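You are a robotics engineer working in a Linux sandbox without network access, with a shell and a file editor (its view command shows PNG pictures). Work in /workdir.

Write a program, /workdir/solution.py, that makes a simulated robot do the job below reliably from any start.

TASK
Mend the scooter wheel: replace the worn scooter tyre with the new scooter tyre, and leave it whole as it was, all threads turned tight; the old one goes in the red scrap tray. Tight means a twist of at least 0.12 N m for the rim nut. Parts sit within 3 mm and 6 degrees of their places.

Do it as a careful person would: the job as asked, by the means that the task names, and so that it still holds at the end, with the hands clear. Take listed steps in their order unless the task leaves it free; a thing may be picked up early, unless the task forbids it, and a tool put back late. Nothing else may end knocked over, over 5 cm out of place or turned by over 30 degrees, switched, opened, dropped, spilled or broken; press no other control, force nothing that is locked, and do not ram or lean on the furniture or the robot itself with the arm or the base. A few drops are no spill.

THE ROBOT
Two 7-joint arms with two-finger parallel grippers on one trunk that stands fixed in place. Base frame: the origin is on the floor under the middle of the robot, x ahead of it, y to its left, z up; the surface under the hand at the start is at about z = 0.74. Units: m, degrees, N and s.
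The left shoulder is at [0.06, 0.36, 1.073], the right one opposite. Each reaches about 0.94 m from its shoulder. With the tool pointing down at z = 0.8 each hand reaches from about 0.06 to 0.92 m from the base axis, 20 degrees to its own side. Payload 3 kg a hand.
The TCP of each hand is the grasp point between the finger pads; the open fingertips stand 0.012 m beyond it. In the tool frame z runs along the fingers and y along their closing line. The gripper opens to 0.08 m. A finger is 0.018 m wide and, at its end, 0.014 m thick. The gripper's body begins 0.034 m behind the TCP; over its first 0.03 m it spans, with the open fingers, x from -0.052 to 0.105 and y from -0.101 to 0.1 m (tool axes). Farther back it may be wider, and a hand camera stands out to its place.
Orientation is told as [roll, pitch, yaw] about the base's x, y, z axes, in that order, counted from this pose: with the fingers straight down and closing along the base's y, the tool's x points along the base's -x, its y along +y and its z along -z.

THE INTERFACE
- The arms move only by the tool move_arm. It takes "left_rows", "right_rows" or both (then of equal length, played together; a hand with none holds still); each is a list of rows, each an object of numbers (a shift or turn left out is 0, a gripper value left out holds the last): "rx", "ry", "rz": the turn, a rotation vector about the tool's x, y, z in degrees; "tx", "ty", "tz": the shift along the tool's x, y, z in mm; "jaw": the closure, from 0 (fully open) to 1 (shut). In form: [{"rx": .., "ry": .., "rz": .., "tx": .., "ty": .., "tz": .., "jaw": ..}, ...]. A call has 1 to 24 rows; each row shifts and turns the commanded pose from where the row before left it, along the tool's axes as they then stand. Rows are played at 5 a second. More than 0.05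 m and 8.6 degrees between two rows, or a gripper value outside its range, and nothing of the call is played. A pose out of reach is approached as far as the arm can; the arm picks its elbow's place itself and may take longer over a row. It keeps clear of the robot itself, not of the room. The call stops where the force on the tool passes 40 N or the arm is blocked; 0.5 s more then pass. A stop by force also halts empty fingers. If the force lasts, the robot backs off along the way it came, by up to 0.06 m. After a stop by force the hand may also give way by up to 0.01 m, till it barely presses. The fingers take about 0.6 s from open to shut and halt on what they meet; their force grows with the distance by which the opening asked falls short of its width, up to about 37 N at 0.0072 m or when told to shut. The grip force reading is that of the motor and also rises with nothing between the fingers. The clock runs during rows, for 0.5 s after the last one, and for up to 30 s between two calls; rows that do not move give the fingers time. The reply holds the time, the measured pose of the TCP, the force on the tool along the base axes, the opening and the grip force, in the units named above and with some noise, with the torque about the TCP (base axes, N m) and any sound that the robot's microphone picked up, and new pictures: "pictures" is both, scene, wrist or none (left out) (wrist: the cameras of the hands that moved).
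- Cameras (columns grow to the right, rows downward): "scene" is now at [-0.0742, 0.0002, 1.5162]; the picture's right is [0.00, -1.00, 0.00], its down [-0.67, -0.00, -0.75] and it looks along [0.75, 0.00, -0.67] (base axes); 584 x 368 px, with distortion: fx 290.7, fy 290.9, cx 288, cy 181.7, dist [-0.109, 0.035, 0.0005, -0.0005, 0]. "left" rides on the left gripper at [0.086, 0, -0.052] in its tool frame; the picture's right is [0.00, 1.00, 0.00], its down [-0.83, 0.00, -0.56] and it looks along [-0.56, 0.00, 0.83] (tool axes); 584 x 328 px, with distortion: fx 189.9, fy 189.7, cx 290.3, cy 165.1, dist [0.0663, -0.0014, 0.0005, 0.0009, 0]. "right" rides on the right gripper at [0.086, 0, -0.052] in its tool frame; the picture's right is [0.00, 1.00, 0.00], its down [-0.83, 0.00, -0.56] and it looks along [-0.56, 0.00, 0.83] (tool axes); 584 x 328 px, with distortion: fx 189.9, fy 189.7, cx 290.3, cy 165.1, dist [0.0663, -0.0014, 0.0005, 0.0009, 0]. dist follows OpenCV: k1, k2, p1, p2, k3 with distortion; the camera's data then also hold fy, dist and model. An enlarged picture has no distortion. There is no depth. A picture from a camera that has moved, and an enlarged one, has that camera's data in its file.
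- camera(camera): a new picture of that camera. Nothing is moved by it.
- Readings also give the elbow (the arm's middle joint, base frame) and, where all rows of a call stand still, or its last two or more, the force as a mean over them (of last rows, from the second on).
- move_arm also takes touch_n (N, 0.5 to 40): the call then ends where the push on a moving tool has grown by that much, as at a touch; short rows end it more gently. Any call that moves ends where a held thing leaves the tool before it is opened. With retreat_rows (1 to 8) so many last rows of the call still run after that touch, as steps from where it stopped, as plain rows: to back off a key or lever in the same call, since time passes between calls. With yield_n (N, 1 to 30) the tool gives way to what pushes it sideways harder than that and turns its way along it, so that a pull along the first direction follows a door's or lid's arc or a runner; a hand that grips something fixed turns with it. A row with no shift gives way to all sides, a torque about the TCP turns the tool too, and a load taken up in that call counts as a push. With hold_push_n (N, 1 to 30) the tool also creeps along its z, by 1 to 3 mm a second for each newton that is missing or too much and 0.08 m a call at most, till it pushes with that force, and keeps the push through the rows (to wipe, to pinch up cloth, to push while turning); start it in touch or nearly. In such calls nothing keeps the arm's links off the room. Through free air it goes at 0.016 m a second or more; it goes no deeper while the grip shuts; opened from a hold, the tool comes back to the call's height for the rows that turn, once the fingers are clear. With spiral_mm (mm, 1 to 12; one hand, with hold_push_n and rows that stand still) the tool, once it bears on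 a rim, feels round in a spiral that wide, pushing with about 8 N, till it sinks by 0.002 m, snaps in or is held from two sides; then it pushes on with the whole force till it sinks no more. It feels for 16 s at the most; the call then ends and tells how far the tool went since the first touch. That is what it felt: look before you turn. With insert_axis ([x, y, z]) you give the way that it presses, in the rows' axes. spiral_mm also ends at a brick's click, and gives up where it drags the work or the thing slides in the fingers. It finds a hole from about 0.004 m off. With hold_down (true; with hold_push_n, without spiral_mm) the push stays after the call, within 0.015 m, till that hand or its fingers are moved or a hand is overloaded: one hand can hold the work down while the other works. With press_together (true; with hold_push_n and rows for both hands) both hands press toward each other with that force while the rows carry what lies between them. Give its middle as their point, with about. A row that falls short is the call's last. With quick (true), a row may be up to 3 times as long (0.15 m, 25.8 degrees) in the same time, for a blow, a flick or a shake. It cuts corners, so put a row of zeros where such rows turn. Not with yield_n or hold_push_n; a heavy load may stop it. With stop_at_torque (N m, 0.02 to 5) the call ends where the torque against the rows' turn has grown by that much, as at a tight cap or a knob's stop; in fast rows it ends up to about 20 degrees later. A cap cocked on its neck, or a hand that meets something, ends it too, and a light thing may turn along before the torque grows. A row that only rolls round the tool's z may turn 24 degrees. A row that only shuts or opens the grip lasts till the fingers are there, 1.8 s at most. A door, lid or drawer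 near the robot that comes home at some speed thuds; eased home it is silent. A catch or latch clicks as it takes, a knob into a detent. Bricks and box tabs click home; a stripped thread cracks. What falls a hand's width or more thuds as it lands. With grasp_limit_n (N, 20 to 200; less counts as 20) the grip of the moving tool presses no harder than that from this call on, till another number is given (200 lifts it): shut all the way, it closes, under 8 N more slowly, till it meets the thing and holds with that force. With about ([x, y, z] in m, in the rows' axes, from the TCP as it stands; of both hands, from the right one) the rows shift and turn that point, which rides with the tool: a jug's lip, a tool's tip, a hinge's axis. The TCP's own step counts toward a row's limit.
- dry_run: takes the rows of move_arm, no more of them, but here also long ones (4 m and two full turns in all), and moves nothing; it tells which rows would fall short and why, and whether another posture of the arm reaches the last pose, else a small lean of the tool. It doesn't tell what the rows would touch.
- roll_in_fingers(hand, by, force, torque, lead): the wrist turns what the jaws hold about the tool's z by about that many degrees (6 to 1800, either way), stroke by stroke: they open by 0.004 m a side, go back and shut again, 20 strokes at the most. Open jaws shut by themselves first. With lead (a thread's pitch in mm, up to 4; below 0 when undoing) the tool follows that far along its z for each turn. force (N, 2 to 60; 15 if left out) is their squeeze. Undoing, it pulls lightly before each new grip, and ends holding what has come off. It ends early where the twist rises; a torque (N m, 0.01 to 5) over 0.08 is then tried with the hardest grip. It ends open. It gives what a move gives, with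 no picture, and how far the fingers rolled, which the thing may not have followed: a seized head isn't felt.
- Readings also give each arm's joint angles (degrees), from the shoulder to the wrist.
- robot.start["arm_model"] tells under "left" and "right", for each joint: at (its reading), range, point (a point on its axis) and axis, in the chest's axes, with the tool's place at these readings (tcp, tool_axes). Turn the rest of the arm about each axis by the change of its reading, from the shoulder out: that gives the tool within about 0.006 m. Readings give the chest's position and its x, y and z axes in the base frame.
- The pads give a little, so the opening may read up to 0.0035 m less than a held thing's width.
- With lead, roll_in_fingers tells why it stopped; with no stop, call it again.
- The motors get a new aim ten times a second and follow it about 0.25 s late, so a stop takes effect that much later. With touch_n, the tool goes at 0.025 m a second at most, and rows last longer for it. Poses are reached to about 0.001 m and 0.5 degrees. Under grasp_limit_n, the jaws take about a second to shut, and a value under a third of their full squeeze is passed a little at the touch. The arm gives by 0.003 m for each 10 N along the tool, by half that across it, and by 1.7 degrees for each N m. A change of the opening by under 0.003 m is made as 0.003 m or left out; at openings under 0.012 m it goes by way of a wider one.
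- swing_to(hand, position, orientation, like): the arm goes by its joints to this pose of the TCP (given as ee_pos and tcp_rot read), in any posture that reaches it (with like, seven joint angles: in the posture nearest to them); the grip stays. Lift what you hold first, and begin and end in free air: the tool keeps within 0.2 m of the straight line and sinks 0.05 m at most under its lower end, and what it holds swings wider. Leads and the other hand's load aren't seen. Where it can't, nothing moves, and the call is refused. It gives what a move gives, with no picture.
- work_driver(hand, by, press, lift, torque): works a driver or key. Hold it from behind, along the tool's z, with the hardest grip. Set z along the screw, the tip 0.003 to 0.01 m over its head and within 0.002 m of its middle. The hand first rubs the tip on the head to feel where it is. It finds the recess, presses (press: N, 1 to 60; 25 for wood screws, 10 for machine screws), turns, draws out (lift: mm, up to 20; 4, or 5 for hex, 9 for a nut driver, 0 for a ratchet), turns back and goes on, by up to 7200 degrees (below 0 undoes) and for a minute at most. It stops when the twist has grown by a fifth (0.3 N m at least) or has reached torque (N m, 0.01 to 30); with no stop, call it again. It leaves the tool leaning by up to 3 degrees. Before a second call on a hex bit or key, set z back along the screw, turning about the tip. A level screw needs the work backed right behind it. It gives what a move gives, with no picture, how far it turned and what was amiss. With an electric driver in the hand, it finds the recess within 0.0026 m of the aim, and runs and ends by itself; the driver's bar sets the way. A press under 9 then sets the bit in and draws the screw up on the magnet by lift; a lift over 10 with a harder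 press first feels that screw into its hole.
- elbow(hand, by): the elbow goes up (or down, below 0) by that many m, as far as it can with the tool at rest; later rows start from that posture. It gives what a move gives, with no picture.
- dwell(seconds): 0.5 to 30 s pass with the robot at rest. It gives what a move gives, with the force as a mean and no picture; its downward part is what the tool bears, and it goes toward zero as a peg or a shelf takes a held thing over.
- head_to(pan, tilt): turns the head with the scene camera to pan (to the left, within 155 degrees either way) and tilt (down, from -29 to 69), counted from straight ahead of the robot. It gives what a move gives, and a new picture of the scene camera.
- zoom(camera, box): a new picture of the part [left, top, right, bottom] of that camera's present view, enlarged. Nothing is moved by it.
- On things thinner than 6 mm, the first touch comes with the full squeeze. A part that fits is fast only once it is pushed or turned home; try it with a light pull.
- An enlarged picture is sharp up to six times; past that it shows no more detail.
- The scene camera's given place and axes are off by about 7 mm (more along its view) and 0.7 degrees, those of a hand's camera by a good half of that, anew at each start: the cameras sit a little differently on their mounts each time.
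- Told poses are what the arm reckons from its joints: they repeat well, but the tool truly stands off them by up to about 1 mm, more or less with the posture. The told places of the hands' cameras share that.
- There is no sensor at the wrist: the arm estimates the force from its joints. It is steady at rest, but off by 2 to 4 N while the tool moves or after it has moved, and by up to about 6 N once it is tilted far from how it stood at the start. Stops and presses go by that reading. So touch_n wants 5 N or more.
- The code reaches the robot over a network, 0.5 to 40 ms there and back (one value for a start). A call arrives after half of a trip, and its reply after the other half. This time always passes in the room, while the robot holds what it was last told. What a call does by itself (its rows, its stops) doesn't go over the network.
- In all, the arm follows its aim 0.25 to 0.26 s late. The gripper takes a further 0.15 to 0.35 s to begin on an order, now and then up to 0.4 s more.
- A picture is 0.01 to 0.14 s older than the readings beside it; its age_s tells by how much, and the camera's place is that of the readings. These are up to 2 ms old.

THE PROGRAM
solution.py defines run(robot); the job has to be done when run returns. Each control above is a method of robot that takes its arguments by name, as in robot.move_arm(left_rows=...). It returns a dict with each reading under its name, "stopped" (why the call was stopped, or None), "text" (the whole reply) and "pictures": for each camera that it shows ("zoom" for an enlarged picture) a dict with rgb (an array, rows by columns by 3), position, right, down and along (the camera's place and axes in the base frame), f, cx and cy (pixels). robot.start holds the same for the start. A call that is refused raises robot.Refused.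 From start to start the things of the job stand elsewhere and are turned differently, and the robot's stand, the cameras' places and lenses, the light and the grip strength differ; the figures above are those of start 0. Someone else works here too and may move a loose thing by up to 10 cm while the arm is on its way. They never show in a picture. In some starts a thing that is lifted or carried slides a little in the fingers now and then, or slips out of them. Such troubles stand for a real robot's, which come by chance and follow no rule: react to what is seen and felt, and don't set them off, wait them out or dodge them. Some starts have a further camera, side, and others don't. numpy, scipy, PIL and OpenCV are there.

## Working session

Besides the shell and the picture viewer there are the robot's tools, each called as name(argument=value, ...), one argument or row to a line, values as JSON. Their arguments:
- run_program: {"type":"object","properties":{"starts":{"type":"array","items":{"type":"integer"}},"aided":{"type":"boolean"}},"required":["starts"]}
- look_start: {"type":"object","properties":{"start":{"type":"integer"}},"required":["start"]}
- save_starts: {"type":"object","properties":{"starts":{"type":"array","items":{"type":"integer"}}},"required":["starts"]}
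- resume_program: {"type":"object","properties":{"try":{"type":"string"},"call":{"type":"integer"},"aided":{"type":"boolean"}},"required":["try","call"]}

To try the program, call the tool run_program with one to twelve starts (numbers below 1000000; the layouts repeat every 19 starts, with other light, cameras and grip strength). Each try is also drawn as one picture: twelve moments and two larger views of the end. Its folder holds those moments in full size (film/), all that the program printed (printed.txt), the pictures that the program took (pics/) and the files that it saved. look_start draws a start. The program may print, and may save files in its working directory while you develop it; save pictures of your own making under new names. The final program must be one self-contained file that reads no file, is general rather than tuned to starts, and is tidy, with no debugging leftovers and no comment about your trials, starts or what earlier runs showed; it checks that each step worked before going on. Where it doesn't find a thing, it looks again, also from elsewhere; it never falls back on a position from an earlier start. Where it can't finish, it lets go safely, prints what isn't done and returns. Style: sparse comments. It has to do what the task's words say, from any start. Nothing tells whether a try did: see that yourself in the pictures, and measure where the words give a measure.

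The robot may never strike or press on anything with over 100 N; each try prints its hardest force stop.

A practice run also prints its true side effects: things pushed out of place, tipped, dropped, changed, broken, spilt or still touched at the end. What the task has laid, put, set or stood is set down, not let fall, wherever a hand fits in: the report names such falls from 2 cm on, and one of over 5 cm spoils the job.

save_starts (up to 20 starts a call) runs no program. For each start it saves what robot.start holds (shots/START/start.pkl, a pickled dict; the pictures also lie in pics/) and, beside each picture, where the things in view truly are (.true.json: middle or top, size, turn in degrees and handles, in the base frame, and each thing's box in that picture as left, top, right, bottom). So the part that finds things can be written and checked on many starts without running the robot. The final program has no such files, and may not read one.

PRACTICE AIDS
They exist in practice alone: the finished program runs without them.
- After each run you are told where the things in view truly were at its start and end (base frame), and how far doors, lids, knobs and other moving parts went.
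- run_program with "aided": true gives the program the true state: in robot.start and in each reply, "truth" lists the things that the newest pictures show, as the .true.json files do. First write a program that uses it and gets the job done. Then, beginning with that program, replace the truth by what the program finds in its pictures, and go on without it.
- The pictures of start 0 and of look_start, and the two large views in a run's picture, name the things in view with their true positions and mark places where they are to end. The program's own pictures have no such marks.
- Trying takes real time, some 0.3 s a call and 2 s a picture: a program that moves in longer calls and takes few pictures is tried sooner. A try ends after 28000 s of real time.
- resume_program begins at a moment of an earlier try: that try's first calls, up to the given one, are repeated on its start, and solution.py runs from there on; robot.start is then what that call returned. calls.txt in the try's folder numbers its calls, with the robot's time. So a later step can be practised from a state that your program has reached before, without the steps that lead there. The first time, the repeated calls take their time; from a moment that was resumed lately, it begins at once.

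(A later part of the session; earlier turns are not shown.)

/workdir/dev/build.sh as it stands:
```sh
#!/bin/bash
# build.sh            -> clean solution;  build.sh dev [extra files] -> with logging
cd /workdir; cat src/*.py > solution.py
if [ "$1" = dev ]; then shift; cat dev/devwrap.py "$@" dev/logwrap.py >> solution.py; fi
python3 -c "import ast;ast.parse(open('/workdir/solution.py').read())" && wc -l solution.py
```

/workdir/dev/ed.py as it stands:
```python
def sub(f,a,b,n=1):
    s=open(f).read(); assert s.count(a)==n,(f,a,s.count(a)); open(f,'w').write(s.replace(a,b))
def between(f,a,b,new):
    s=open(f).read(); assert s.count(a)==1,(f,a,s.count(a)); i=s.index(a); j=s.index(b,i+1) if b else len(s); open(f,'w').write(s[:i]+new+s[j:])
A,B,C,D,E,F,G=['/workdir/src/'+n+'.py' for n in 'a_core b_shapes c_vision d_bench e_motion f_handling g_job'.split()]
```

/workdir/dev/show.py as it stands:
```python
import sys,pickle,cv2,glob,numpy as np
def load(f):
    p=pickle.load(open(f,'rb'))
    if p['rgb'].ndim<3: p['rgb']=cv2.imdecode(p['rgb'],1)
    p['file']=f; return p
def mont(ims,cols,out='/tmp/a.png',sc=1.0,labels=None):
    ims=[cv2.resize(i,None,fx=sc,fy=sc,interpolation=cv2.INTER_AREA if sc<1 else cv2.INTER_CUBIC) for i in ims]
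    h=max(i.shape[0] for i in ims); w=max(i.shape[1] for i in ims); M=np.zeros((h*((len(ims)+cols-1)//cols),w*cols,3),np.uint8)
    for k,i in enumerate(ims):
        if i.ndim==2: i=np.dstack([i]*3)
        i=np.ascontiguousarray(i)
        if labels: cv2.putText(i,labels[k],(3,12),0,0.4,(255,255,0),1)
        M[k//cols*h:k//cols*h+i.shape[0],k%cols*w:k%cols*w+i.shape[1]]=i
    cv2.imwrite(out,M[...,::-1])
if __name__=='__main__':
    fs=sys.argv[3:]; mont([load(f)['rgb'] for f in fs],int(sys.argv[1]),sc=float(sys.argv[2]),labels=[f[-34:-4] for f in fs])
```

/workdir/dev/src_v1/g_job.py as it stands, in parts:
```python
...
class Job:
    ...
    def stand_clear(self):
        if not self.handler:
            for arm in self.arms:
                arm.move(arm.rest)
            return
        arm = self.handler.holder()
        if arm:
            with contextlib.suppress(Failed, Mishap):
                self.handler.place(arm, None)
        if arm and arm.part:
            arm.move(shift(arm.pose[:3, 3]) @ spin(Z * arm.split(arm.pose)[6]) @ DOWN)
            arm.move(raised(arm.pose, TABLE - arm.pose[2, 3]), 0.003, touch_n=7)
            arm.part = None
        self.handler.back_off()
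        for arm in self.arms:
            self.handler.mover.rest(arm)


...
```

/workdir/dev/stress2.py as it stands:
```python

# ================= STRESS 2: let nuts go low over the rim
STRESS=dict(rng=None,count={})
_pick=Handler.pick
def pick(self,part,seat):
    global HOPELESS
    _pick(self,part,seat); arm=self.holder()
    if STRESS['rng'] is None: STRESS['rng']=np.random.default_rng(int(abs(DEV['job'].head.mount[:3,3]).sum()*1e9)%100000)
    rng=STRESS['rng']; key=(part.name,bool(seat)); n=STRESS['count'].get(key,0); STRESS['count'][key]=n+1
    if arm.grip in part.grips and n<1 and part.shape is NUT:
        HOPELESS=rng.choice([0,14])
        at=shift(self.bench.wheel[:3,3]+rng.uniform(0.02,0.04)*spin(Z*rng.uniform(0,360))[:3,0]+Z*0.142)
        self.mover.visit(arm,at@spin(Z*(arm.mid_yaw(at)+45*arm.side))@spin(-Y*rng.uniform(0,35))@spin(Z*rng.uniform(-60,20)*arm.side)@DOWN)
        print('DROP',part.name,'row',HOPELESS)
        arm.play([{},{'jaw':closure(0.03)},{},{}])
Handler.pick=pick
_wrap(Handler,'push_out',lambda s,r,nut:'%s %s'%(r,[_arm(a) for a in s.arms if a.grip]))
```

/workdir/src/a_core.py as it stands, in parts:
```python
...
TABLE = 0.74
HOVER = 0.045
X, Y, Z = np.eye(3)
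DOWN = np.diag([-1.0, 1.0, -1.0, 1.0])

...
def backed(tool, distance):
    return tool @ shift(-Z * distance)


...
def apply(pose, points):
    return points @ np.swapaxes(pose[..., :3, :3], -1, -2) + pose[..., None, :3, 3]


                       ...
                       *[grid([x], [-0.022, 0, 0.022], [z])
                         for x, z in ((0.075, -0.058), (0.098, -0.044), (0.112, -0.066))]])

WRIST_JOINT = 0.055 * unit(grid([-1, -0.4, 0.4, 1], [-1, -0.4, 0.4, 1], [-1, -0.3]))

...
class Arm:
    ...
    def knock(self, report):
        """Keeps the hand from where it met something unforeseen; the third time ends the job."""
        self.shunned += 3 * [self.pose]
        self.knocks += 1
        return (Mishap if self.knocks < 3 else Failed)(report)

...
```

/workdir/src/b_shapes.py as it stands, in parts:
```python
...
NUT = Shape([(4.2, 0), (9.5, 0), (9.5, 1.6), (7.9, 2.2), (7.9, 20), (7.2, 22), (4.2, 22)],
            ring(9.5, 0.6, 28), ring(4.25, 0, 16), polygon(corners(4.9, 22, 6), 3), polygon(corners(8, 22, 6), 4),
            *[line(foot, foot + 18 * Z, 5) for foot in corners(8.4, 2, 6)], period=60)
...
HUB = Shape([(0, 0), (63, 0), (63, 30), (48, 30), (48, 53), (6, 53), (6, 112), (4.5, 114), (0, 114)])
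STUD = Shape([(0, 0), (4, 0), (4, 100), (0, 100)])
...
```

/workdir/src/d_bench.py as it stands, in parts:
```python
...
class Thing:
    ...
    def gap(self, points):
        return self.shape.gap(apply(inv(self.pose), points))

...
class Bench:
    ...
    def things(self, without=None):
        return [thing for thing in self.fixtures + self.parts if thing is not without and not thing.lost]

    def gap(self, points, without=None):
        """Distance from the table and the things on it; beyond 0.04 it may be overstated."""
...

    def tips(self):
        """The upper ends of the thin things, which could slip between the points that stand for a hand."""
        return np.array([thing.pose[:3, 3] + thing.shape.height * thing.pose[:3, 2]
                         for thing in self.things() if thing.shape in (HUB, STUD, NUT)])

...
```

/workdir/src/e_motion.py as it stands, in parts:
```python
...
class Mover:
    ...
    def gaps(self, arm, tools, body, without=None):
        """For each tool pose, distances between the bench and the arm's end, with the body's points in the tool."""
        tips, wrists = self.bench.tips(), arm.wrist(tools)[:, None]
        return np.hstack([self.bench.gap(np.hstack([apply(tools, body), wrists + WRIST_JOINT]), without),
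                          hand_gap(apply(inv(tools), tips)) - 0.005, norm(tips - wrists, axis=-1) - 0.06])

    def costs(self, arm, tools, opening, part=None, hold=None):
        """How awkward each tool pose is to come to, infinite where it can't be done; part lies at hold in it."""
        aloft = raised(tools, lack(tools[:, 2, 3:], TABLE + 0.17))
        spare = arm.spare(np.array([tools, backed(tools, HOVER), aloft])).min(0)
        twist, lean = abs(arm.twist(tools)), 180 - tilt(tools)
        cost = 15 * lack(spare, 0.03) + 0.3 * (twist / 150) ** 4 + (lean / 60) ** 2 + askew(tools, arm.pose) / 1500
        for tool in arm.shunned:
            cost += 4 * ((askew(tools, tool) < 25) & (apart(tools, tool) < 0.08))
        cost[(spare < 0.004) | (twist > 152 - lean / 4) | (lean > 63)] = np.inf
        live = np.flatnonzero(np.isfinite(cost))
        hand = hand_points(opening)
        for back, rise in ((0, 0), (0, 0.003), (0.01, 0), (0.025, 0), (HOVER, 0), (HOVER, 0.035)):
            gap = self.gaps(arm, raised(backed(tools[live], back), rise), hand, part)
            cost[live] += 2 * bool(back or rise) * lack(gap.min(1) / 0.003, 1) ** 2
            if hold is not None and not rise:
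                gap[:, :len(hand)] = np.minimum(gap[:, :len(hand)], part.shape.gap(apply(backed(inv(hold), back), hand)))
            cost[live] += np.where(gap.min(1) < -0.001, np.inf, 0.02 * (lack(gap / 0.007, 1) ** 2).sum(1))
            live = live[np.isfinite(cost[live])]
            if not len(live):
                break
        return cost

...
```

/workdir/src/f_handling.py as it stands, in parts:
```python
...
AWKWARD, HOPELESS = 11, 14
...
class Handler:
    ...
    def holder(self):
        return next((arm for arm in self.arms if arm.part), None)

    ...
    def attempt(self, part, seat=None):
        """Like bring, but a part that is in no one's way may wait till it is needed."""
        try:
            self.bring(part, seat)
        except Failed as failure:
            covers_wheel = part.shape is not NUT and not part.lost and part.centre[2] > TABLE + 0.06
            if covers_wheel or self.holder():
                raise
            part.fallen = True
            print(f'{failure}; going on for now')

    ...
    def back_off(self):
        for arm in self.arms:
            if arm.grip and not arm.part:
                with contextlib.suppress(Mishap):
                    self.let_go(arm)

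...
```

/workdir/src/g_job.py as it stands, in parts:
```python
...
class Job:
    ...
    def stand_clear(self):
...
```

```bash
cd /workdir && cat > /tmp/e.py <<'EOF'
exec(open('/workdir/dev/ed.py').read())
sub(D,"def tips(self):","def tips(self, without):")
sub(D,"for thing in self.things() if thing.shape in (HUB, STUD, NUT)])","for thing in self.things(without) if thing.shape in (HUB, STUD, NUT)])")
sub(E,"self.bench.tips(), arm","self.bench.tips(without), arm")
sub(E,"""                gap[:, :len(hand)] = np.minimum(gap[:, :len(hand)], part.shape.gap(apply(backed(inv(hold), back), hand)))
""","""                own = gap[:, :len(hand)]
                np.minimum(own, part.shape.gap(apply(backed(inv(hold), back), hand)), out=own)
""")
sub(A,"""(0.112, -0.066))]])

WRIST_JOINT""","""(0.112, -0.066))]])
WRIST_JOINT""")
EOF
python3 /tmp/e.py; awk 'length>120{print FILENAME": "FNR}' src/*.py; dev/build.sh dev; cat dev/mock2.py; cat dev/mc2.py; cat dev/mc.py | head -60
```

```text
1620 solution.py
"""Kinematic smoke test with stubbed vision: mock2.py START"""
exec(open('/workdir/dev/lib.py').read())
class Mock:
    class Refused(Exception): pass
    def __init__(s,n):
        s.start=pickle.load(open(f'/workdir/shots/{n}/start.pkl','rb')); s.st=dict(s.start); s.n=n; s.job=None; s.k=0
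        f=glob.glob(f'/workdir/runs/014_start{n}/000_scene.pkl'); s.scene=load(f[0]); s.start['pictures']['scene']=s.scene
    def move_arm(s,left_rows=None,right_rows=None,**k):
        import json
        h='left' if left_rows else 'right'; D=np.diag([-1.,1,-1]); R=Rotation.from_euler('xyz',s.st[h+'_tcp_rot'],degrees=True).as_matrix()@D; p=np.array(s.st[h+'_ee_pos'])
        rows=left_rows or right_rows; assert len(rows)<=24; json.dumps([rows,k]); arm=s.job.arms[h=='right']
        for r in rows:
            t=np.array([r.get(a,0) for a in('tx','ty','tz')])/1000; v=np.array([r.get(a,0.) for a in('rx','ry','rz')]); assert norm(t)<=.05 and (norm(v)<=8.6 or not v[:2].any())
            p=p+R@t; R=R@Rotation.from_rotvec(v,degrees=True).as_matrix()
            if 'jaw' in r: s.st[h+'_width']=np.mean(arm.grip.widths) if arm.grip and r['jaw'] in (0,1) else .08*(1-r['jaw'])
            if r=={'tz':1.0}: s.st['text']='heard: snap'
            if r.get('rz')==12: s.st[h+'_width']+=0.00004
        s.st[h+'_ee_pos']=p.round(4).tolist(); s.st[h+'_tcp_rot']=Rotation.from_matrix(R@D).as_euler('xyz',degrees=True).round(1).tolist(); s.st['time_s']+=len(rows)*.2+.5
        return dict(s.st)
    def dry_run(s,**k): return dict(text='every row is in reach')
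    def camera(s,camera): return dict(stopped=None,text='',pictures=s.start['pictures'])
    def zoom(s,camera,box): return dict(stopped=None,text='',pictures={'zoom':s.start['pictures'][camera]})
def setup(n):
    r=Mock(n); job=r.job=Job(r); T={t['name']:t for t in r.scene['truth']}
    def spot(self,name,shape,places):
        c={'wheel':T['wheel trim']['centre'],'new tyre':T['new scooter tyre']['centre'],'scrap tray':T['red scrap tray']['top']}[name]; return shift([*c[:2],places[0,2]])
    Job.spot=spot
    return r,job
def search(shape,views,frames,spread,offset=np.eye(4)):
    f=np.reshape(frames,(-1,4,4)); return 0.9,f[len(f)//2]@offset
def calibrate(views,frame,*a): return 0.9,np.eye(4),frame
_c=Handler.choose
def choose(self,part,seat,at_a_pinch):
    t=time.time(); _,a,g,T=r=_c(self,part,seat,at_a_pinch); P=part.pose@T; print('  choose',part.name,a.name,'lean',g.lean,'yaw %.0f twist %.0f spare %.3f %.1fs'%(a.split(P)[6],a.twist(P),a.spare(P),time.time()-t)); return r
Handler.choose=choose
_l=Handler.let_go
def let_go(self,a):
    if a.part: print('  put',a.part.name,a.pose[:3,3],'yaw %.0f lean %.0f spare %.3f'%(a.split(a.pose)[6],180-tilt(a.pose),a.spare(a.pose)))
    _l(self,a)
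Handler.let_go=let_go
np.set_printoptions(precision=3)
if __name__=='__main__':
    r,job=setup(int(sys.argv[1]))
    for name,step in job.steps(): step(); print(name,round(r.st['time_s']))
    job.stand_clear(); c=job.bench.cells-job.bench.wheel[:3,3]; print(c.min(0),c.max(0))
"""mc2.py where attitude count : rescue planner with pushes"""
import sys; a=sys.argv; __name__='x'; exec(open('/workdir/dev/mc.py').read())
where,att,N=a[1],a[2],int(a[3]); rng=np.random.default_rng(2); out=collections.Counter(); t=time.time(); tp=[]
def sample(h,nut):
    b=h.bench
    while True:
        r,z=(0.045*rng.random()**.5,0.824) if where=='plate' else (rng.uniform(0.09,0.26),TABLE)
        at=b.wheel[:3,3]+r*spin(Z*rng.uniform(0,360))[:3,0]
        if abs(at[0]-b.wheel[0,3])>0.17: continue
        R=spin(Z*rng.uniform(0,360))@spin(Y*int(att)); pose=shift([*at[:2],z-apply(R,NUT.skin)[:,2].min()])@R@spin(Z*rng.uniform(0,60))
        dense=np.vstack([NUT.skin,*[corners(0.0075,zz,12) for zz in (0.006,0.011,0.016)]])
        if b.gap(apply(pose,dense),nut).min()>-0.0004 and not b.stud_of(Thing(NUT,pose)): return pose
fs=sorted(glob.glob('runs/028_start*/0'+('1[7-9]' if where=='plate' else '4[3-8]')+'_confirm.pkl')); fs=[f for f in fs if '213' not in f and '235' not in f]
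for i in range(N):
    h=handler_of(rng.choice(fs)); h.bench.tray.shape=TRAY_BULK; nut=[p for p in h.bench.parts if p.shape is NUT][0]; nut.pose=first=sample(h,nut); story=[]
    rec={}
    h.mover.visit=lambda *a:None; h.reach_in=lambda arm,g:rec.update(a=g)
    for arm in h.arms: arm.move=lambda g,*a,**k:rec.update(b=g)
    for step in range(5):
        r=h.choose(nut,None,False)
        if r[0]<=AWKWARD: story.append('pick'); break
        h.bench.parts=[o for o in h.bench.parts if not(o is not nut and o.shape is not TYRE and o.stands and norm((o.centre-nut.centre)[:2])<0.063+o.shape.radius)]
        r=h.choose(nut,None,False)
        if r[0]<=AWKWARD: story.append('room pick'); break
        if step==0: story.append('(%s,%s)'%('awk' if len(r)>1 else 'none','pinch' if len(h.choose(nut,None,True))>1 else 'none'))
        if len(r)>1: story.append('awk'); break
        c=time.time(); ok=h.push_out(nut); tp.append(time.time()-c)
        if not ok: story.append('STUCK'); break
        d=(rec['b']-rec['a'])[:3,3]; nut.pose=shift(d-0.005*unit(d))@nut.pose; story.append('push')
    out[' '.join(story)]+=1
    if story[-1] in('STUCK','push'):
        d=(first@NUT.middle)[:3,3]-h.bench.wheel[:3,3]; print(story,h.bench.wheel[:2,3],'r %.0f az %.0f axis-radial %.0f'%(1000*norm(d[:2]),heading(d),wrap(heading(first[:3,2])-heading(d))),(nut.centre-h.bench.wheel[:3,3]))
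print(where,att,dict(out),'%.0fs'%(time.time()-t),'push cpu',np.round(tp,0))
"""Monte Carlo of the rescue planner on saved bench states: mc.py where count"""
exec(open('/workdir/dev/rebench.py').read())
import collections
def handler_of(f):
    p=load(f); b=bench_of(p); arms=[]
    for k,name in enumerate(('left','right')):
        a=Arm.__new__(Arm); a.name=name; a.side=1-2*k; a.shoulder=np.array([0.06,0.36*a.side,1.073]); a.shunned=[]; a.part=None; a.rest=shift([0.36,0.56*a.side,1.08])@DOWN
        a.link=type('L',(),dict(state={name+'_ee_pos':a.rest[:3,3],name+'_tcp_rot':[0,0,0],name+'_width':0.08})); arms.append(a)
        a.camera=type('C',(),dict(fixing=shift([0.086,0,-0.052])))
    return Handler(arms,min(arms,key=lambda a:norm(b.wheel[:3,3]-a.shoulder)),None,b)
def lying(h,nut,where,rng):
    b=h.bench
    while True:
        if where=='plate': r,z=0.055*rng.random()**.5,0.824
        else: r,z=rng.uniform(0.09,0.26),TABLE
        a=rng.uniform(0,360); at=b.wheel[:3,3]+r*spin(Z*a)[:3,0]
        if abs(at[0]-b.wheel[0,3])>0.15: continue
        R=spin(Z*rng.uniform(0,360))@spin(Y*{'head':180,'stand':0}.get(where,95)); pose=shift([*at[:2],z-apply(R,NUT.skin)[:,2].min()])@R@spin(Z*rng.uniform(0,60))
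        if b.gap(apply(pose,NUT.skin),nut).min()>-0.0004: return pose
if __name__=='__main__':
    where=sys.argv[1]; rng=np.random.default_rng(1); out=collections.Counter(); t=time.time()
    fs=sorted(glob.glob('runs/020_start*/0'+('1[7-9]' if where=='plate' else '4[3-8]')+'_confirm.pkl'))
    for i in range(int(sys.argv[2])):
        h=handler_of(rng.choice(fs)); nut=[p for p in h.bench.parts if p.shape is NUT][0]; nut.pose=first=lying(h,nut,where,rng); story=[]
        for step in range(5):
            r=h.choose(nut,None,False)
            if r[0]>AWKWARD:
                close=[o for o in h.bench.parts if o is not nut and o.shape is not TYRE and o.stands and norm((o.centre-nut.centre)[:2])<0.063+o.shape.radius]
                if close: story.append('room')
                h.bench.kept_clear=[Thing(RIM,shift(nut.centre))]
                for o in close:
                    q=h.choose(o,None,True)
                    if len(q)>1: o.pose=h.outlet(q[1],o,q[2],inv(q[2].tool),None)[1]
                    else: story.append('stuck')
                h.bench.kept_clear=[]
                r=h.choose(nut,None,True)
            if len(r)==1: story.append('NOGRIP'); break
            arm,grip,tool=r[1:]
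            goal=h.outlet(arm,nut,grip,inv(grip.tool),None)[1]; story.append('end%.0f'%grip.risk if grip in nut.skew_grips else 'side'); nut.pose=goal
            if tilt(goal)<30: break
            if tilt(goal)<90: R=spin(Z*heading(goal[:3,2]))@spin(Y*95); nut.pose=shift([*goal[:2,3],TABLE-apply(R,NUT.skin)[:,2].min()])@R
        out[' '.join(story)]+=1
        if len(story)>3 or 'NOGRIP' in story[where!='stand':]:
            c=(first@NUT.middle)[:3,3]; d=c-h.bench.wheel[:3,3]; print(story,h.bench.wheel[:2,3],(nut.pose-h.bench.wheel)[:2,3],grip.lean,'r %.0f az %.0f axis-radial %.0f room %.0f'%(1000*norm(d[:2]),heading(d),wrap(heading(first[:3,2])-heading(d)),1000*h.bench.room(nut,c[None])[0]))
    print(where,out,'%.0fs'%(time.time()-t))
```

```bash
cd /workdir && cat > /tmp/e.py <<'EOF'
exec(open('/workdir/dev/ed.py').read())
sub(F,"if covers_wheel or self.holder():","if covers_wheel or self.holder() or any(arm.knocks >= KNOCKS for arm in self.arms):")
sub(A,"""        \"\"\"Keeps the hand from where it met something unforeseen; the third time ends the job.\"\"\"""","""        \"\"\"Keeps the hand from where it met something unforeseen; too many such stops end the job.\"\"\"""")
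sub(A,"self.knocks < 3 else","self.knocks < KNOCKS else")
sub(A,"HOVER = 0.045\n","HOVER = 0.045\nKNOCKS = 3\n")
sub(G,"            with contextlib.suppress(Mishap):\n                self.handler.place","            with contextlib.suppress(Failed, Mishap):\n                self.handler.place")
sub(G,"    with contextlib.suppress(Mishap):\n        job.stand_clear()","    with contextlib.suppress(Failed, Mishap):\n        job.stand_clear()")
sub('/workdir/dev/stress2.py',"        HOPELESS=rng.choice([0,14])\n","")
EOF
python3 /tmp/e.py; dev/build.sh dev; cat dev/lib.py | head -20; (time python3 dev/mock2.py 0) 2>&1 | tail -70
```

```text
1621 solution.py
import sys,time,glob,pickle; sys.path.insert(0,'/workdir/dev')
from show import load,mont
for f in sorted(glob.glob('/workdir/src/*.py')): exec(compile(open(f).read(),f,'exec'))
np.set_printoptions(precision=2, suppress=True, linewidth=200)
def mk(f,mount=np.eye(4)):
    p=load(f); v=View(p,p['mount'] if 'mount' in p else mount[p['cam']] if isinstance(mount,dict) else mount); v.pic=p
    if 'pose' in p:
        for s in (-1,1):
            P=finger_sections(p['width'],s)
            for q in zip(P,P[1:]): v.cover(apply(p['pose'],np.vstack(q)))
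    return v
def draw(v,items,edges=False):
    im=v.rgb.copy()
    if edges: im[v.distance.min(0)==0]=(0,255,0)
    im[cv2.morphologyEx(v.covered,cv2.MORPH_GRADIENT,np.ones((2,2)))>0]=(0,255,255)
    for sh,pose in items:
        local=inv(v.pose)@pose; P,D,s=sh.edges(inv(local)[:3,3])
        for u in v.pixels(apply(local,P))[s]:
            if abs(u).max()<3000: cv2.circle(im,tuple(int(round(a*8)) for a in u),9,(255,0,255),-1,cv2.LINE_AA,3)
    return im
find the wheel, the new tyre and the tray 32
  choose wheel trim left lean 0 yaw 0 twist 71 spare 0.051 0.1s
  put wheel trim [0.68  0.53  0.779] yaw -0 lean 0 spare 0.158
take off the wheel trim 55
  put rim nut 1 [0.77  0.21  0.761] yaw -60 lean 0 spare 0.073
  put rim nut 2 [0.82  0.23  0.761] yaw -60 lean 0 spare 0.028
  put rim nut 3 [0.73  0.18  0.761] yaw -90 lean 0 spare 0.105
  put rim nut 4 [0.78  0.5   0.761] yaw -60 lean 0 spare 0.065
take off the rim nuts 359
  choose outer rim half left lean 0 yaw -91 twist -20 spare 0.051 0.0s
  put outer rim half [0.63  0.2   0.767] yaw -90 lean 0 spare 0.206
take off the outer rim half 379
  choose worn tyre right lean 20 yaw 174 twist 99 spare 0.072 0.2s
  put worn tyre [ 0.8   -0.3    0.798] yaw 114 lean 20 spare 0.079
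put the worn tyre in the scrap tray 409
  choose new tyre left lean 20 yaw -6 twist 40 spare 0.043 0.1s
  put new tyre [0.74  0.03  0.824] yaw -177 lean 20 spare 0.104
fit the new tyre 438
  choose outer rim half left lean 0 yaw -90 twist -29 spare 0.206 0.0s
  put outer rim half [0.74  0.03  0.836] yaw -91 lean 0 spare 0.051
fit the outer rim half 461
  choose rim nut 1 left lean 0 yaw -60 twist -3 spare 0.074 0.0s
  put rim nut 1 [0.764 0.054 0.854] yaw -121 lean 0 spare 0.039
  choose rim nut 2 left lean 0 yaw -60 twist -5 spare 0.029 0.0s
  put rim nut 2 [0.716 0.006 0.854] yaw -121 lean 0 spare 0.062
  choose rim nut 3 left lean 0 yaw -90 twist -30 spare 0.105 0.0s
  put rim nut 3 [0.764 0.006 0.854] yaw -61 lean 0 spare 0.019
  choose rim nut 4 left lean 0 yaw -60 twist -26 spare 0.066 0.0s
  put rim nut 4 [0.716 0.054 0.854] yaw -61 lean 0 spare 0.083
fit and tighten the rim nuts 863
  choose wheel trim left lean 0 yaw -90 twist -60 spare 0.158 0.0s
  put wheel trim [0.74  0.03  0.869] yaw -90 lean 0 spare 0.051
press on the wheel trim 887
[-0.17 -0.61  0.  ] [0.47 0.6  0.  ]

real	0m7.473s
user	0m7.944s
sys	0m0.308s
```

```bash
cd /workdir && sed "s#/workdir/src/\*.py#/workdir/dev/src_v2/*.py#" dev/lib.py > /tmp/lib_v2.py && sed "s#/workdir/dev/lib.py#/tmp/lib_v2.py#" dev/mock2.py > /tmp/mock2_v2.py && for n in 0 1 2 3 4 5 6 7 8 9 13 14; do (python3 dev/mock2.py $n 2>&1 | sed 's/ [0-9.]*s$//' > /tmp/new_$n.txt) & (python3 /tmp/mock2_v2.py $n 2>&1 | sed 's/ [0-9.]*s$//' > /tmp/old_$n.txt); wait; echo "== $n: $(tail -2 /tmp/new_$n.txt | head -1)"; diff <(grep -E 'choose|put ' /tmp/old_$n.txt | grep -v 'tray') <(grep -E 'choose|put ' /tmp/new_$n.txt| grep -v 'tray') | head -12; done
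```

```text
== 0: press on the wheel trim 887
12c12
<   put new tyre [0.74  0.03  0.824] yaw -102 lean 20 spare 0.029
---
>   put new tyre [0.74  0.03  0.824] yaw -177 lean 20 spare 0.104
16c16
<   put rim nut 1 [0.764 0.054 0.854] yaw -61 lean 0 spare 0.039
---
>   put rim nut 1 [0.764 0.054 0.854] yaw -121 lean 0 spare 0.039
18c18
<   put rim nut 2 [0.716 0.006 0.854] yaw -61 lean 0 spare 0.062
---
>   put rim nut 2 [0.716 0.006 0.854] yaw -121 lean 0 spare 0.062
== 1: press on the wheel trim 882
16c16
<   put rim nut 1 [0.764 0.104 0.854] yaw -61 lean 0 spare 0.058
---
>   put rim nut 1 [0.764 0.104 0.854] yaw -121 lean 0 spare 0.058
18c18
<   put rim nut 2 [0.716 0.056 0.854] yaw -61 lean 0 spare 0.085
---
>   put rim nut 2 [0.716 0.056 0.854] yaw -121 lean 0 spare 0.085
== 2: press on the wheel trim 890
12c12
<   put new tyre [0.74  0.03  0.824] yaw -102 lean 20 spare 0.029
---
>   put new tyre [0.74  0.03  0.824] yaw -177 lean 20 spare 0.104
16c16
<   put rim nut 1 [0.764 0.054 0.854] yaw -61 lean 0 spare 0.039
---
>   put rim nut 1 [0.764 0.054 0.854] yaw -121 lean 0 spare 0.039
== 3: press on the wheel trim 874
9,10c9,10
<   choose worn tyre right lean 32 yaw 186 twist 107 spare 0.005
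<   put worn tyre [ 0.85  -0.2    0.798] yaw 126 lean 32 spare 0.030
---
>   choose worn tyre right lean 36 yaw 183 twist 104 spare 0.008
>   put worn tyre [ 0.85  -0.2    0.798] yaw 126 lean 36 spare 0.032
12c12
<   put new tyre [0.79  0.13  0.824] yaw -102 lean 20 spare 0.030
---
>   put new tyre [0.79  0.13  0.824] yaw -99 lean 20 spare 0.026
16c16
<   put rim nut 1 [0.814 0.154 0.854] yaw -61 lean 0 spare 0.025
== 4: press on the wheel trim 891
12c12
<   put new tyre [0.74  0.03  0.824] yaw -102 lean 20 spare 0.029
---
>   put new tyre [0.74  0.03  0.824] yaw -177 lean 20 spare 0.104
16c16
<   put rim nut 1 [0.764 0.054 0.854] yaw -61 lean 0 spare 0.039
---
>   put rim nut 1 [0.764 0.054 0.854] yaw -121 lean 0 spare 0.039
18c18
<   put rim nut 2 [0.716 0.006 0.854] yaw -61 lean 0 spare 0.062
---
>   put rim nut 2 [0.716 0.006 0.854] yaw -121 lean 0 spare 0.062
== 5: press on the wheel trim 894
18c18
<   put rim nut 1 [ 0.764 -0.046  0.854] yaw 119 lean 0 spare 0.036
---
>   put rim nut 1 [ 0.764 -0.046  0.854] yaw 59 lean 0 spare 0.036
== 6: press on the wheel trim 881
16c16
<   put rim nut 1 [0.764 0.104 0.854] yaw -61 lean 0 spare 0.058
---
>   put rim nut 1 [0.764 0.104 0.854] yaw -121 lean 0 spare 0.058
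18c18
<   put rim nut 2 [0.716 0.056 0.854] yaw -61 lean 0 spare 0.085
---
>   put rim nut 2 [0.716 0.056 0.854] yaw -121 lean 0 spare 0.085
== 7: press on the wheel trim 908
11,12c11,12
<   choose rim nut 2 right lean 0 yaw -15 twist -73 spare 0.027
<   put rim nut 2 [ 0.704 -0.481  0.761] yaw -15 lean 0 spare 0.143
---
>   choose rim nut 2 right lean 0 yaw 150 twist 92 spare 0.027
>   put rim nut 2 [ 0.701 -0.485  0.762] yaw 105 lean 0 spare 0.145
17c17
<   choose rim nut 1 right lean 0 yaw 60 twist 1 spare 0.076
---
>   choose rim nut 1 right lean 0 yaw 120 twist 61 spare 0.076
== 8: press on the wheel trim 887
12c12
<   put new tyre [0.74  0.03  0.824] yaw -177 lean 26 spare 0.116
---
>   put new tyre [0.74  0.03  0.824] yaw -180 lean 26 spare 0.118
16c16
<   put rim nut 1 [0.764 0.054 0.854] yaw -61 lean 0 spare 0.039
---
>   put rim nut 1 [0.764 0.054 0.854] yaw -121 lean 0 spare 0.039
== 9: press on the wheel trim 886
9,10c9,10
<   choose worn tyre right lean 32 yaw 186 twist 107 spare 0.005
<   put worn tyre [ 0.85  -0.2    0.798] yaw 126 lean 32 spare 0.030
---
>   choose worn tyre right lean 36 yaw 183 twist 104 spare 0.008
>   put worn tyre [ 0.85  -0.2    0.798] yaw 126 lean 36 spare 0.032
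12c12
<   put new tyre [0.79  0.13  0.824] yaw -102 lean 20 spare 0.030
---
>   put new tyre [0.79  0.13  0.824] yaw -99 lean 20 spare 0.026
16c16
<   put rim nut 1 [0.814 0.154 0.854] yaw -61 lean 0 spare 0.025
== 13: press on the wheel trim 896
11,12c11,12
<   choose rim nut 4 right lean 0 yaw 135 twist 91 spare 0.220
<   put rim nut 4 [ 0.678 -0.286  0.761] yaw 120 lean 0 spare 0.175
---
>   choose rim nut 4 right lean 0 yaw 135 twist 91 spare 0.221
>   put rim nut 4 [ 0.677 -0.286  0.762] yaw 120 lean 0 spare 0.175
18c18
<   put rim nut 1 [ 0.764 -0.046  0.854] yaw 119 lean 0 spare 0.036
---
>   put rim nut 1 [ 0.764 -0.046  0.854] yaw 59 lean 0 spare 0.036
== 14: press on the wheel trim 887
12c12
<   put new tyre [0.74  0.03  0.824] yaw -102 lean 20 spare 0.029
---
>   put new tyre [0.74  0.03  0.824] yaw -177 lean 20 spare 0.104
16c16
<   put rim nut 1 [0.764 0.054 0.854] yaw -61 lean 0 spare 0.039
---
>   put rim nut 1 [0.764 0.054 0.854] yaw -121 lean 0 spare 0.039
```

```bash
cd /workdir && cat /tmp/new_7.txt; cat /tmp/new_13.txt | head -24; diff /tmp/old_3.txt /tmp/new_3.txt
```

```text
find the wheel, the new tyre and the tray 33
  choose wheel trim right lean 0 yaw 0 twist -72 spare 0.047
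  put wheel trim [ 0.64  -0.16   0.779] yaw 15 lean 0 spare 0.187
take off the wheel trim 53
  put rim nut 1 [ 0.76  -0.18   0.761] yaw 60 lean 0 spare 0.076
  put rim nut 2 [ 0.81  -0.19   0.761] yaw 75 lean 0 spare 0.030
  put rim nut 3 [ 0.74  -0.52   0.761] yaw 60 lean 0 spare 0.100
  put rim nut 4 [ 0.64  -0.26   0.761] yaw 60 lean 0 spare 0.208
take off the rim nuts 360
  choose outer rim half right lean 0 yaw 89 twist 17 spare 0.046
  put outer rim half [0.65  0.16  0.767] yaw 90 lean 0 spare 0.014
take off the outer rim half 380
  choose worn tyre right lean 20 yaw 174 twist 102 spare 0.097
  put worn tyre [ 0.8   -0.35   0.798] yaw 111 lean 20 spare 0.082
  choose rim nut 2 right lean 0 yaw 150 twist 92 spare 0.027
  put rim nut 2 [ 0.701 -0.485  0.762] yaw 105 lean 0 spare 0.145
put the worn tyre in the scrap tray 424
  choose new tyre left lean 20 yaw -81 twist -39 spare 0.032
  put new tyre [ 0.74  -0.02   0.824] yaw -177 lean 20 spare 0.079
fit the new tyre 451
  choose outer rim half right lean 0 yaw 0 twist -86 spare 0.014
  put outer rim half [ 0.74  -0.02   0.836] yaw -1 lean 0 spare 0.046
fit the outer rim half 481
  choose rim nut 1 right lean 0 yaw 120 twist 61 spare 0.076
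  put rim nut 1 [0.764 0.004 0.854] yaw 59 lean 0 spare 0.014
  choose rim nut 2 right lean 0 yaw 45 twist 11 spare 0.147
  put rim nut 2 [ 0.716 -0.044  0.854] yaw 59 lean 0 spare 0.079
  choose rim nut 3 right lean 0 yaw 0 twist -32 spare 0.100
  put rim nut 3 [ 0.764 -0.044  0.854] yaw -1 lean 0 spare 0.036
  choose rim nut 4 right lean 0 yaw 0 twist -55 spare 0.209
  put rim nut 4 [0.716 0.004 0.854] yaw -1 lean 0 spare 0.056
fit and tighten the rim nuts 889
  choose wheel trim right lean 0 yaw 30 twist -34 spare 0.187
  put wheel trim [ 0.74  -0.02   0.869] yaw 15 lean 0 spare 0.047
press on the wheel trim 908
[-0.17 -0.63  0.  ] [0.5  0.62 0.  ]
find the wheel, the new tyre and the tray 32
  choose wheel trim right lean 0 yaw 0 twist -68 spare 0.068
  put wheel trim [ 0.62  -0.22   0.779] yaw -0 lean 0 spare 0.222
take off the wheel trim 53
  put rim nut 1 [ 0.77  -0.23   0.761] yaw 75 lean 0 spare 0.077
  put rim nut 2 [ 0.72  -0.23   0.761] yaw 60 lean 0 spare 0.125
  put rim nut 3 [ 0.64  -0.32   0.761] yaw 60 lean 0 spare 0.215
  put rim nut 4 [ 0.64  -0.37   0.761] yaw 60 lean 0 spare 0.216
take off the rim nuts 358
  choose outer rim half right lean 0 yaw 89 twist 21 spare 0.067
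  put outer rim half [0.62  0.09  0.767] yaw 90 lean 0 spare 0.081
take off the outer rim half 378
  choose worn tyre right lean 20 yaw 93 twist 25 spare 0.038
  put worn tyre [ 0.8   -0.4    0.798] yaw 93 lean 20 spare 0.065
  choose rim nut 4 right lean 0 yaw 135 twist 91 spare 0.221
  put rim nut 4 [ 0.677 -0.286  0.762] yaw 120 lean 0 spare 0.175
put the worn tyre in the scrap tray 419
  choose new tyre left lean 20 yaw -81 twist -33 spare 0.035
  put new tyre [ 0.74  -0.07   0.824] yaw -177 lean 20 spare 0.052
fit the new tyre 446
  choose outer rim half right lean 0 yaw 0 twist -84 spare 0.082
  put outer rim half [ 0.74  -0.07   0.836] yaw -1 lean 0 spare 0.067
fit the outer rim half 475
  choose rim nut 1 right lean 0 yaw 135 twist 80 spare 0.077
13,14c13,14
<   choose worn tyre right lean 32 yaw 186 twist 107 spare 0.005
<   put worn tyre [ 0.85  -0.2    0.798] yaw 126 lean 32 spare 0.030
---
>   choose worn tyre right lean 36 yaw 183 twist 104 spare 0.008
>   put worn tyre [ 0.85  -0.2    0.798] yaw 126 lean 36 spare 0.032
17c17
<   put new tyre [0.79  0.13  0.824] yaw -102 lean 20 spare 0.030
---
>   put new tyre [0.79  0.13  0.824] yaw -99 lean 20 spare 0.026
23c23
<   put rim nut 1 [0.814 0.154 0.854] yaw -61 lean 0 spare 0.025
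---
>   put rim nut 1 [0.814 0.154 0.854] yaw -1 lean 0 spare 0.025
25c25
<   put rim nut 2 [0.766 0.106 0.854] yaw -61 lean 0 spare 0.057
---
>   put rim nut 2 [0.766 0.106 0.854] yaw -121 lean 0 spare 0.057
```

run_program(
  starts=[400,401,402,403,404,405,406,407,408,409,410,411],
  aided=false,
)

```text
start 400: the program ran to its end; ended at 1175 s after 648 calls; force stops 0; side effects: none; picture: runs/030_start400/film.png
truly, at the start (base frame, m): new scooter tyre middle [0.82, 0.436, 0.765], turned -175.0 degrees; outer rim half middle [0.74, 0.08, 0.822], turned -90.0 degrees; wheel trim middle [0.74, 0.08, 0.852], turned -90.0 degrees; worn scooter tyre middle [0.74, 0.08, 0.795], turned -90.0 degrees; red scrap tray top [0.8, -0.25, 0.744], turned -90.0 degrees; scrap tray middle [0.8, -0.25, 0.754], turned -90.0 degrees
truly, at the end (base frame, m): new scooter tyre middle [0.74, 0.08, 0.795], turned 179.0 degrees; outer rim half middle [0.74, 0.081, 0.822], turned 180.0 degrees; wheel trim middle [0.74, 0.08, 0.852], turned -90.0 degrees; worn scooter tyre middle [0.801, -0.249, 0.769], turned -148.0 degrees; red scrap tray top [0.8, -0.25, 0.744], turned -90.0 degrees

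start 401: the program ran to its end; ended at 1131 s after 630 calls; force stops 0; side effects: none; picture: runs/030_start401/film.png
truly, at the start (base frame, m): new scooter tyre middle [0.751, 0.294, 0.765], turned -179.0 degrees; outer rim half middle [0.74, 0.03, 0.822], turned -90.0 degrees; wheel trim middle [0.74, 0.03, 0.852], turned -90.0 degrees; worn scooter tyre middle [0.74, 0.03, 0.795], turned -90.0 degrees; red scrap tray top [0.8, -0.3, 0.744], turned -90.0 degrees
truly, at the end (base frame, m): new scooter tyre middle [0.741, 0.03, 0.795], turned 37.0 degrees; outer rim half middle [0.74, 0.03, 0.822], turned -91.0 degrees; wheel trim middle [0.74, 0.03, 0.852], turned -89.0 degrees; worn scooter tyre middle [0.801, -0.3, 0.769], turned -149.0 degrees; red scrap tray top [0.8, -0.3, 0.744], turned -90.0 degrees

start 402: the program ran to its end; ended at 1124 s after 635 calls; force stops 0; side effects: none; picture: runs/030_start402/film.png
truly, at the start (base frame, m): new scooter tyre middle [0.805, 0.585, 0.765], turned 64.0 degrees; outer rim half middle [0.79, 0.13, 0.822], turned -90.0 degrees; wheel trim middle [0.79, 0.13, 0.852], turned -90.0 degrees; worn scooter tyre middle [0.79, 0.13, 0.795], turned -90.0 degrees; red scrap tray top [0.85, -0.2, 0.744], turned -90.0 degrees
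truly, at the end (base frame, m): new scooter tyre middle [0.79, 0.131, 0.795], turned 49.0 degrees; outer rim half middle [0.79, 0.131, 0.822], turned -90.0 degrees; wheel trim middle [0.79, 0.13, 0.852], turned -90.0 degrees; worn scooter tyre middle [0.854, -0.2, 0.769], turned -143.0 degrees; red scrap tray top [0.85, -0.2, 0.744], turned -90.0 degrees

start 403: the program ran to its end; ended at 1130 s after 616 calls; force stops 0; side effects: none; picture: runs/030_start403/film.png
truly, at the start (base frame, m): new scooter tyre middle [0.788, 0.395, 0.765], turned 51.0 degrees; outer rim half middle [0.74, 0.03, 0.822], turned -90.0 degrees; wheel trim middle [0.74, 0.03, 0.852], turned -90.0 degrees; worn scooter tyre middle [0.74, 0.03, 0.795], turned -90.0 degrees; red scrap tray top [0.8, -0.3, 0.744], turned -90.0 degrees; scrap tray middle [0.8, -0.3, 0.754], turned -90.0 degrees
truly, at the end (base frame, m): new scooter tyre middle [0.741, 0.03, 0.795], turned -63.0 degrees; outer rim half middle [0.74, 0.031, 0.822], turned -90.0 degrees; wheel trim middle [0.74, 0.03, 0.852], turned -90.0 degrees; worn scooter tyre middle [0.799, -0.299, 0.769], turned -150.0 degrees; red scrap tray top [0.8, -0.3, 0.744], turned -90.0 degrees

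start 404: the program ran to its end; ended at 1170 s after 622 calls; force stops 0; side effects: none; picture: runs/030_start404/film.png
truly, at the start (base frame, m): new scooter tyre middle [0.779, 0.171, 0.765], turned -19.0 degrees; outer rim half middle [0.74, -0.07, 0.822], turned -90.0 degrees; wheel trim middle [0.74, -0.07, 0.852], turned -90.0 degrees; worn scooter tyre middle [0.74, -0.07, 0.795], turned -90.0 degrees; red scrap tray top [0.8, -0.4, 0.744], turned -90.0 degrees
truly, at the end (base frame, m): new scooter tyre middle [0.74, -0.069, 0.795], turned -82.0 degrees; outer rim half middle [0.74, -0.069, 0.822], turned -90.0 degrees; wheel trim middle [0.74, -0.07, 0.852], turned -90.0 degrees; worn scooter tyre middle [0.801, -0.399, 0.769], turned -90.0 degrees; red scrap tray top [0.8, -0.4, 0.744], turned -90.0 degrees

start 405: the program ran to its end; ended at 1229 s after 700 calls; force stops 0; side effects: none; picture: runs/030_start405/film.png
truly, at the start (base frame, m): new scooter tyre middle [0.802, 0.398, 0.765], turned 157.0 degrees; outer rim half middle [0.74, 0.08, 0.822], turned -90.0 degrees; wheel trim middle [0.74, 0.08, 0.852], turned -90.0 degrees; worn scooter tyre middle [0.74, 0.08, 0.795], turned -90.0 degrees; red scrap tray top [0.8, -0.25, 0.744], turned -90.0 degrees
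truly, at the end (base frame, m): new scooter tyre middle [0.74, 0.08, 0.795], turned 136.0 degrees; outer rim half middle [0.741, 0.081, 0.822], turned -90.0 degrees; wheel trim middle [0.74, 0.08, 0.852], turned -90.0 degrees; worn scooter tyre middle [0.8, -0.25, 0.769], turned -146.0 degrees; red scrap tray top [0.8, -0.25, 0.744], turned -90.0 degrees

start 406: the program ran to its end; ended at 1122 s after 614 calls; force stops 0; side effects: none; picture: runs/030_start406/film.png
truly, at the start (base frame, m): new scooter tyre middle [0.819, 0.401, 0.765], turned -59.0 degrees; outer rim half middle [0.74, -0.02, 0.822], turned -90.0 degrees; wheel trim middle [0.74, -0.02, 0.852], turned -90.0 degrees; worn scooter tyre middle [0.74, -0.02, 0.795], turned -90.0 degrees; red scrap tray top [0.8, -0.35, 0.744], turned -90.0 degrees; scrap tray middle [0.8, -0.35, 0.754], turned -90.0 degrees
truly, at the end (base frame, m): new scooter tyre middle [0.74, -0.019, 0.795], turned -148.0 degrees; outer rim half middle [0.74, -0.02, 0.822], turned -91.0 degrees; wheel trim middle [0.74, -0.02, 0.852], turned -90.0 degrees; worn scooter tyre middle [0.797, -0.349, 0.769], turned -152.0 degrees; red scrap tray top [0.8, -0.35, 0.744], turned -90.0 degrees

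start 407: the program ran to its end; ended at 1138 s after 647 calls; force stops 0; side effects: none; picture: runs/030_start407/film.png
truly, at the start (base frame, m): new scooter tyre middle [0.9, 0.398, 0.765], turned -35.0 degrees; outer rim half middle [0.74, 0.03, 0.822], turned -90.0 degrees; wheel trim middle [0.74, 0.03, 0.852], turned -90.0 degrees; worn scooter tyre middle [0.74, 0.03, 0.795], turned -90.0 degrees; red scrap tray top [0.8, -0.3, 0.744], turned -90.0 degrees; scrap tray middle [0.8, -0.3, 0.754], turned -90.0 degrees
truly, at the end (base frame, m): new scooter tyre middle [0.741, 0.03, 0.795], turned -53.0 degrees; outer rim half middle [0.74, 0.03, 0.822], turned -90.0 degrees; wheel trim middle [0.74, 0.03, 0.852], turned -90.0 degrees; worn scooter tyre middle [0.802, -0.3, 0.769], turned -150.0 degrees; red scrap tray top [0.8, -0.3, 0.744], turned -90.0 degrees

start 408: the program ran to its end; ended at 1141 s after 637 calls; force stops 0; side effects: none; picture: runs/030_start408/film.png
truly, at the start (base frame, m): new scooter tyre middle [0.792, 0.461, 0.765], turned -66.0 degrees; outer rim half middle [0.79, 0.13, 0.822], turned -90.0 degrees; wheel trim middle [0.79, 0.13, 0.852], turned -90.0 degrees; worn scooter tyre middle [0.79, 0.13, 0.795], turned -90.0 degrees; red scrap tray top [0.85, -0.2, 0.744], turned -90.0 degrees
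truly, at the end (base frame, m): new scooter tyre middle [0.79, 0.13, 0.795], turned -102.0 degrees; outer rim half middle [0.79, 0.13, 0.822], turned -90.0 degrees; wheel trim middle [0.79, 0.13, 0.852], turned -90.0 degrees; worn scooter tyre middle [0.851, -0.198, 0.769], turned -147.0 degrees; red scrap tray top [0.85, -0.2, 0.744], turned -90.0 degrees

start 409: the program ran to its end; ended at 1143 s after 626 calls; force stops 0; side effects: none; picture: runs/030_start409/film.png
truly, at the start (base frame, m): new scooter tyre middle [0.774, 0.34, 0.765], turned 158.0 degrees; outer rim half middle [0.74, 0.03, 0.822], turned -90.0 degrees; wheel trim middle [0.74, 0.03, 0.852], turned -90.0 degrees; worn scooter tyre middle [0.74, 0.03, 0.795], turned -90.0 degrees; red scrap tray top [0.8, -0.3, 0.744], turned -90.0 degrees; scrap tray middle [0.8, -0.3, 0.754], turned -90.0 degrees
truly, at the end (base frame, m): new scooter tyre middle [0.741, 0.03, 0.795], turned 42.0 degrees; outer rim half middle [0.74, 0.03, 0.822], turned -90.0 degrees; wheel trim middle [0.74, 0.03, 0.852], turned -91.0 degrees; worn scooter tyre middle [0.796, -0.3, 0.769], turned -150.0 degrees; red scrap tray top [0.8, -0.3, 0.744], turned -90.0 degrees

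start 410: the program ran to its end; ended at 1143 s after 619 calls; force stops 0; side effects: none; picture: runs/030_start410/film.png
truly, at the start (base frame, m): new scooter tyre middle [0.772, 0.28, 0.765], turned 110.0 degrees; outer rim half middle [0.74, 0.03, 0.822], turned -90.0 degrees; wheel trim middle [0.74, 0.03, 0.852], turned -90.0 degrees; worn scooter tyre middle [0.74, 0.03, 0.795], turned -90.0 degrees; red scrap tray top [0.8, -0.3, 0.744], turned -90.0 degrees; scrap tray middle [0.8, -0.3, 0.754], turned -90.0 degrees
truly, at the end (base frame, m): new scooter tyre middle [0.74, 0.031, 0.795], turned -4.0 degrees; outer rim half middle [0.74, 0.031, 0.822], turned -90.0 degrees; wheel trim middle [0.74, 0.03, 0.852], turned -90.0 degrees; worn scooter tyre middle [0.8, -0.299, 0.769], turned -150.0 degrees; red scrap tray top [0.8, -0.3, 0.744], turned -90.0 degrees

start 411: the program ran to its end; ended at 1225 s after 701 calls; force stops 0; side effects: none; picture: runs/030_start411/film.png
truly, at the start (base frame, m): new scooter tyre middle [0.785, 0.32, 0.765], turned -98.0 degrees; outer rim half middle [0.74, 0.03, 0.822], turned -90.0 degrees; wheel trim middle [0.74, 0.03, 0.852], turned -90.0 degrees; worn scooter tyre middle [0.74, 0.03, 0.795], turned -90.0 degrees; red scrap tray top [0.8, -0.3, 0.744], turned -90.0 degrees
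truly, at the end (base frame, m): new scooter tyre middle [0.74, 0.03, 0.795], turned 154.0 degrees; outer rim half middle [0.741, 0.031, 0.822], turned -90.0 degrees; wheel trim middle [0.74, 0.03, 0.852], turned -90.0 degrees; worn scooter tyre middle [0.8, -0.301, 0.769], turned -154.0 degrees; red scrap tray top [0.8, -0.3, 0.744], turned -90.0 degrees
```

```bash
cd /workdir; cat dev/brief.sh; dev/brief.sh runs/030_* | cut -c1-220 | head -120
```

```text
#!/bin/bash
# compact story of a run
for d in "$@"; do echo "== $d"; grep -v "^   \|slipped out\|^done\|^not done" $d/log.txt | sed 's/: found at \[.*\], tilted by \([0-9]*\) degrees/ f\1/; s/rim nut /n/g; s/wheel trim/trim/g; s/outer rim half/rim/g; s/ row [0-9]*//; s/DROP /\nD:/' | tr '\n' '|' | sed 's/||/|/g' | cut -c1-1500; echo; done
== runs/030_start400
rim f0|n3 f0|

== runs/030_start401

== runs/030_start402

== runs/030_start403

== runs/030_start404
new tyre: the fingers met something on their way to it|new tyre f0|

== runs/030_start405
n2 f92|n2 f0|n4 f0|

== runs/030_start406

== runs/030_start407

== runs/030_start408
trim: it is not seen where it should be|trim f0|

== runs/030_start409
n2: it is not seen where it should be|n2 f0|

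== runs/030_start410

== runs/030_start411
n4 f100|n4: something lies on its spot|n4 f0|
```

```bash
cd /workdir && grep -n -i 'rim half' runs/030_start400/log.txt | cut -c1-220; ls runs/030_start400 | head -100 | tr '\n' ' '
```

```text
40:    [415] choose outer rim half left lean 0 usual True tilt 0 spare 0.072 cost 4.0 risk 0.0 
41:    [418] confirm #28 outer rim half [0.61] [0.7407 0.0808 0.808 ]  
46:    [437] confirm #30 outer rim half [0.81] [0.6696 0.2907 0.74  ]  
47:done: take off the outer rim half
63:    [516] choose outer rim half left lean 0 usual True tilt 0 spare 0.185 cost 0.6 risk 0.0 
64:    [520] confirm #38 outer rim half [0.85] [0.6693 0.2906 0.74  ]  
67:outer rim half: it slipped out of the fingers
70:outer rim half: found at [0.642 0.29  0.754], tilted by 0 degrees
72:    [539] choose outer rim half left lean 0 usual True tilt 0 spare 0.212 cost 0.5 risk 0.0 
73:    [543] confirm #42 outer rim half [0.83] [0.6425 0.2903 0.74  ]  
77:    [565] confirm #44 outer rim half [0.67] [0.7404 0.0809 0.8079]  
78:done: fit the outer rim half
001_overviews.pkl 002_calibrate_hand.pkl 003_calibrate_hand.pkl 004_calibrate_hand.pkl 005_calibrate_hand.pkl 006_calibrate_hand.pkl 007_calibrate_hand.pkl 008_survey.pkl 009_overviews.pkl 010_overviews.pkl 011_confirm.pkl 012_check_hold.pkl 013_confirm.pkl 014_find_nuts.pkl 015_find_nuts.pkl 016_confirm.pkl 017_check_hold.pkl 018_confirm.pkl 019_confirm.pkl 020_check_hold.pkl 021_confirm.pkl 022_confirm.pkl 023_check_hold.pkl 024_confirm.pkl 025_confirm.pkl 026_check_hold.pkl 027_confirm.pkl 028_confirm.pkl 029_check_hold.pkl 030_confirm.pkl 031_confirm.pkl 032_check_tray.pkl 033_check_hold.pkl 034_confirm.pkl 035_confirm.pkl 036_check_hold.pkl 037_confirm.pkl 038_confirm.pkl 039_sweep.pkl 040_examine.pkl 041_examine.pkl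 042_confirm.pkl 043_check_hold.pkl 044_confirm.pkl 045_confirm.pkl 046_check_hold.pkl 047_confirm.pkl 048_confirm.pkl 049_confirm.pkl 050_confirm.pkl 051_check_hold.pkl 052_confirm.pkl 053_confirm.pkl 054_confirm.pkl 055_confirm.pkl 056_sweep.pkl 057_examine.pkl 058_examine.pkl 059_confirm.pkl 060_check_hold.pkl 061_confirm.pkl 062_confirm.pkl 063_confirm.pkl 064_confirm.pkl 065_check_hold.pkl 066_confirm.pkl 067_confirm.pkl 068_confirm.pkl 069_confirm.pkl 070_confirm.pkl 071_confirm.pkl 072_confirm.pkl 073_confirm.pkl 074_confirm.pkl 075_confirm.pkl 076_confirm.pkl 077_confirm.pkl 078_check_hold.pkl 079_confirm.pkl calls.txt film film.png log.txt pics printed.txt solution.py 
```

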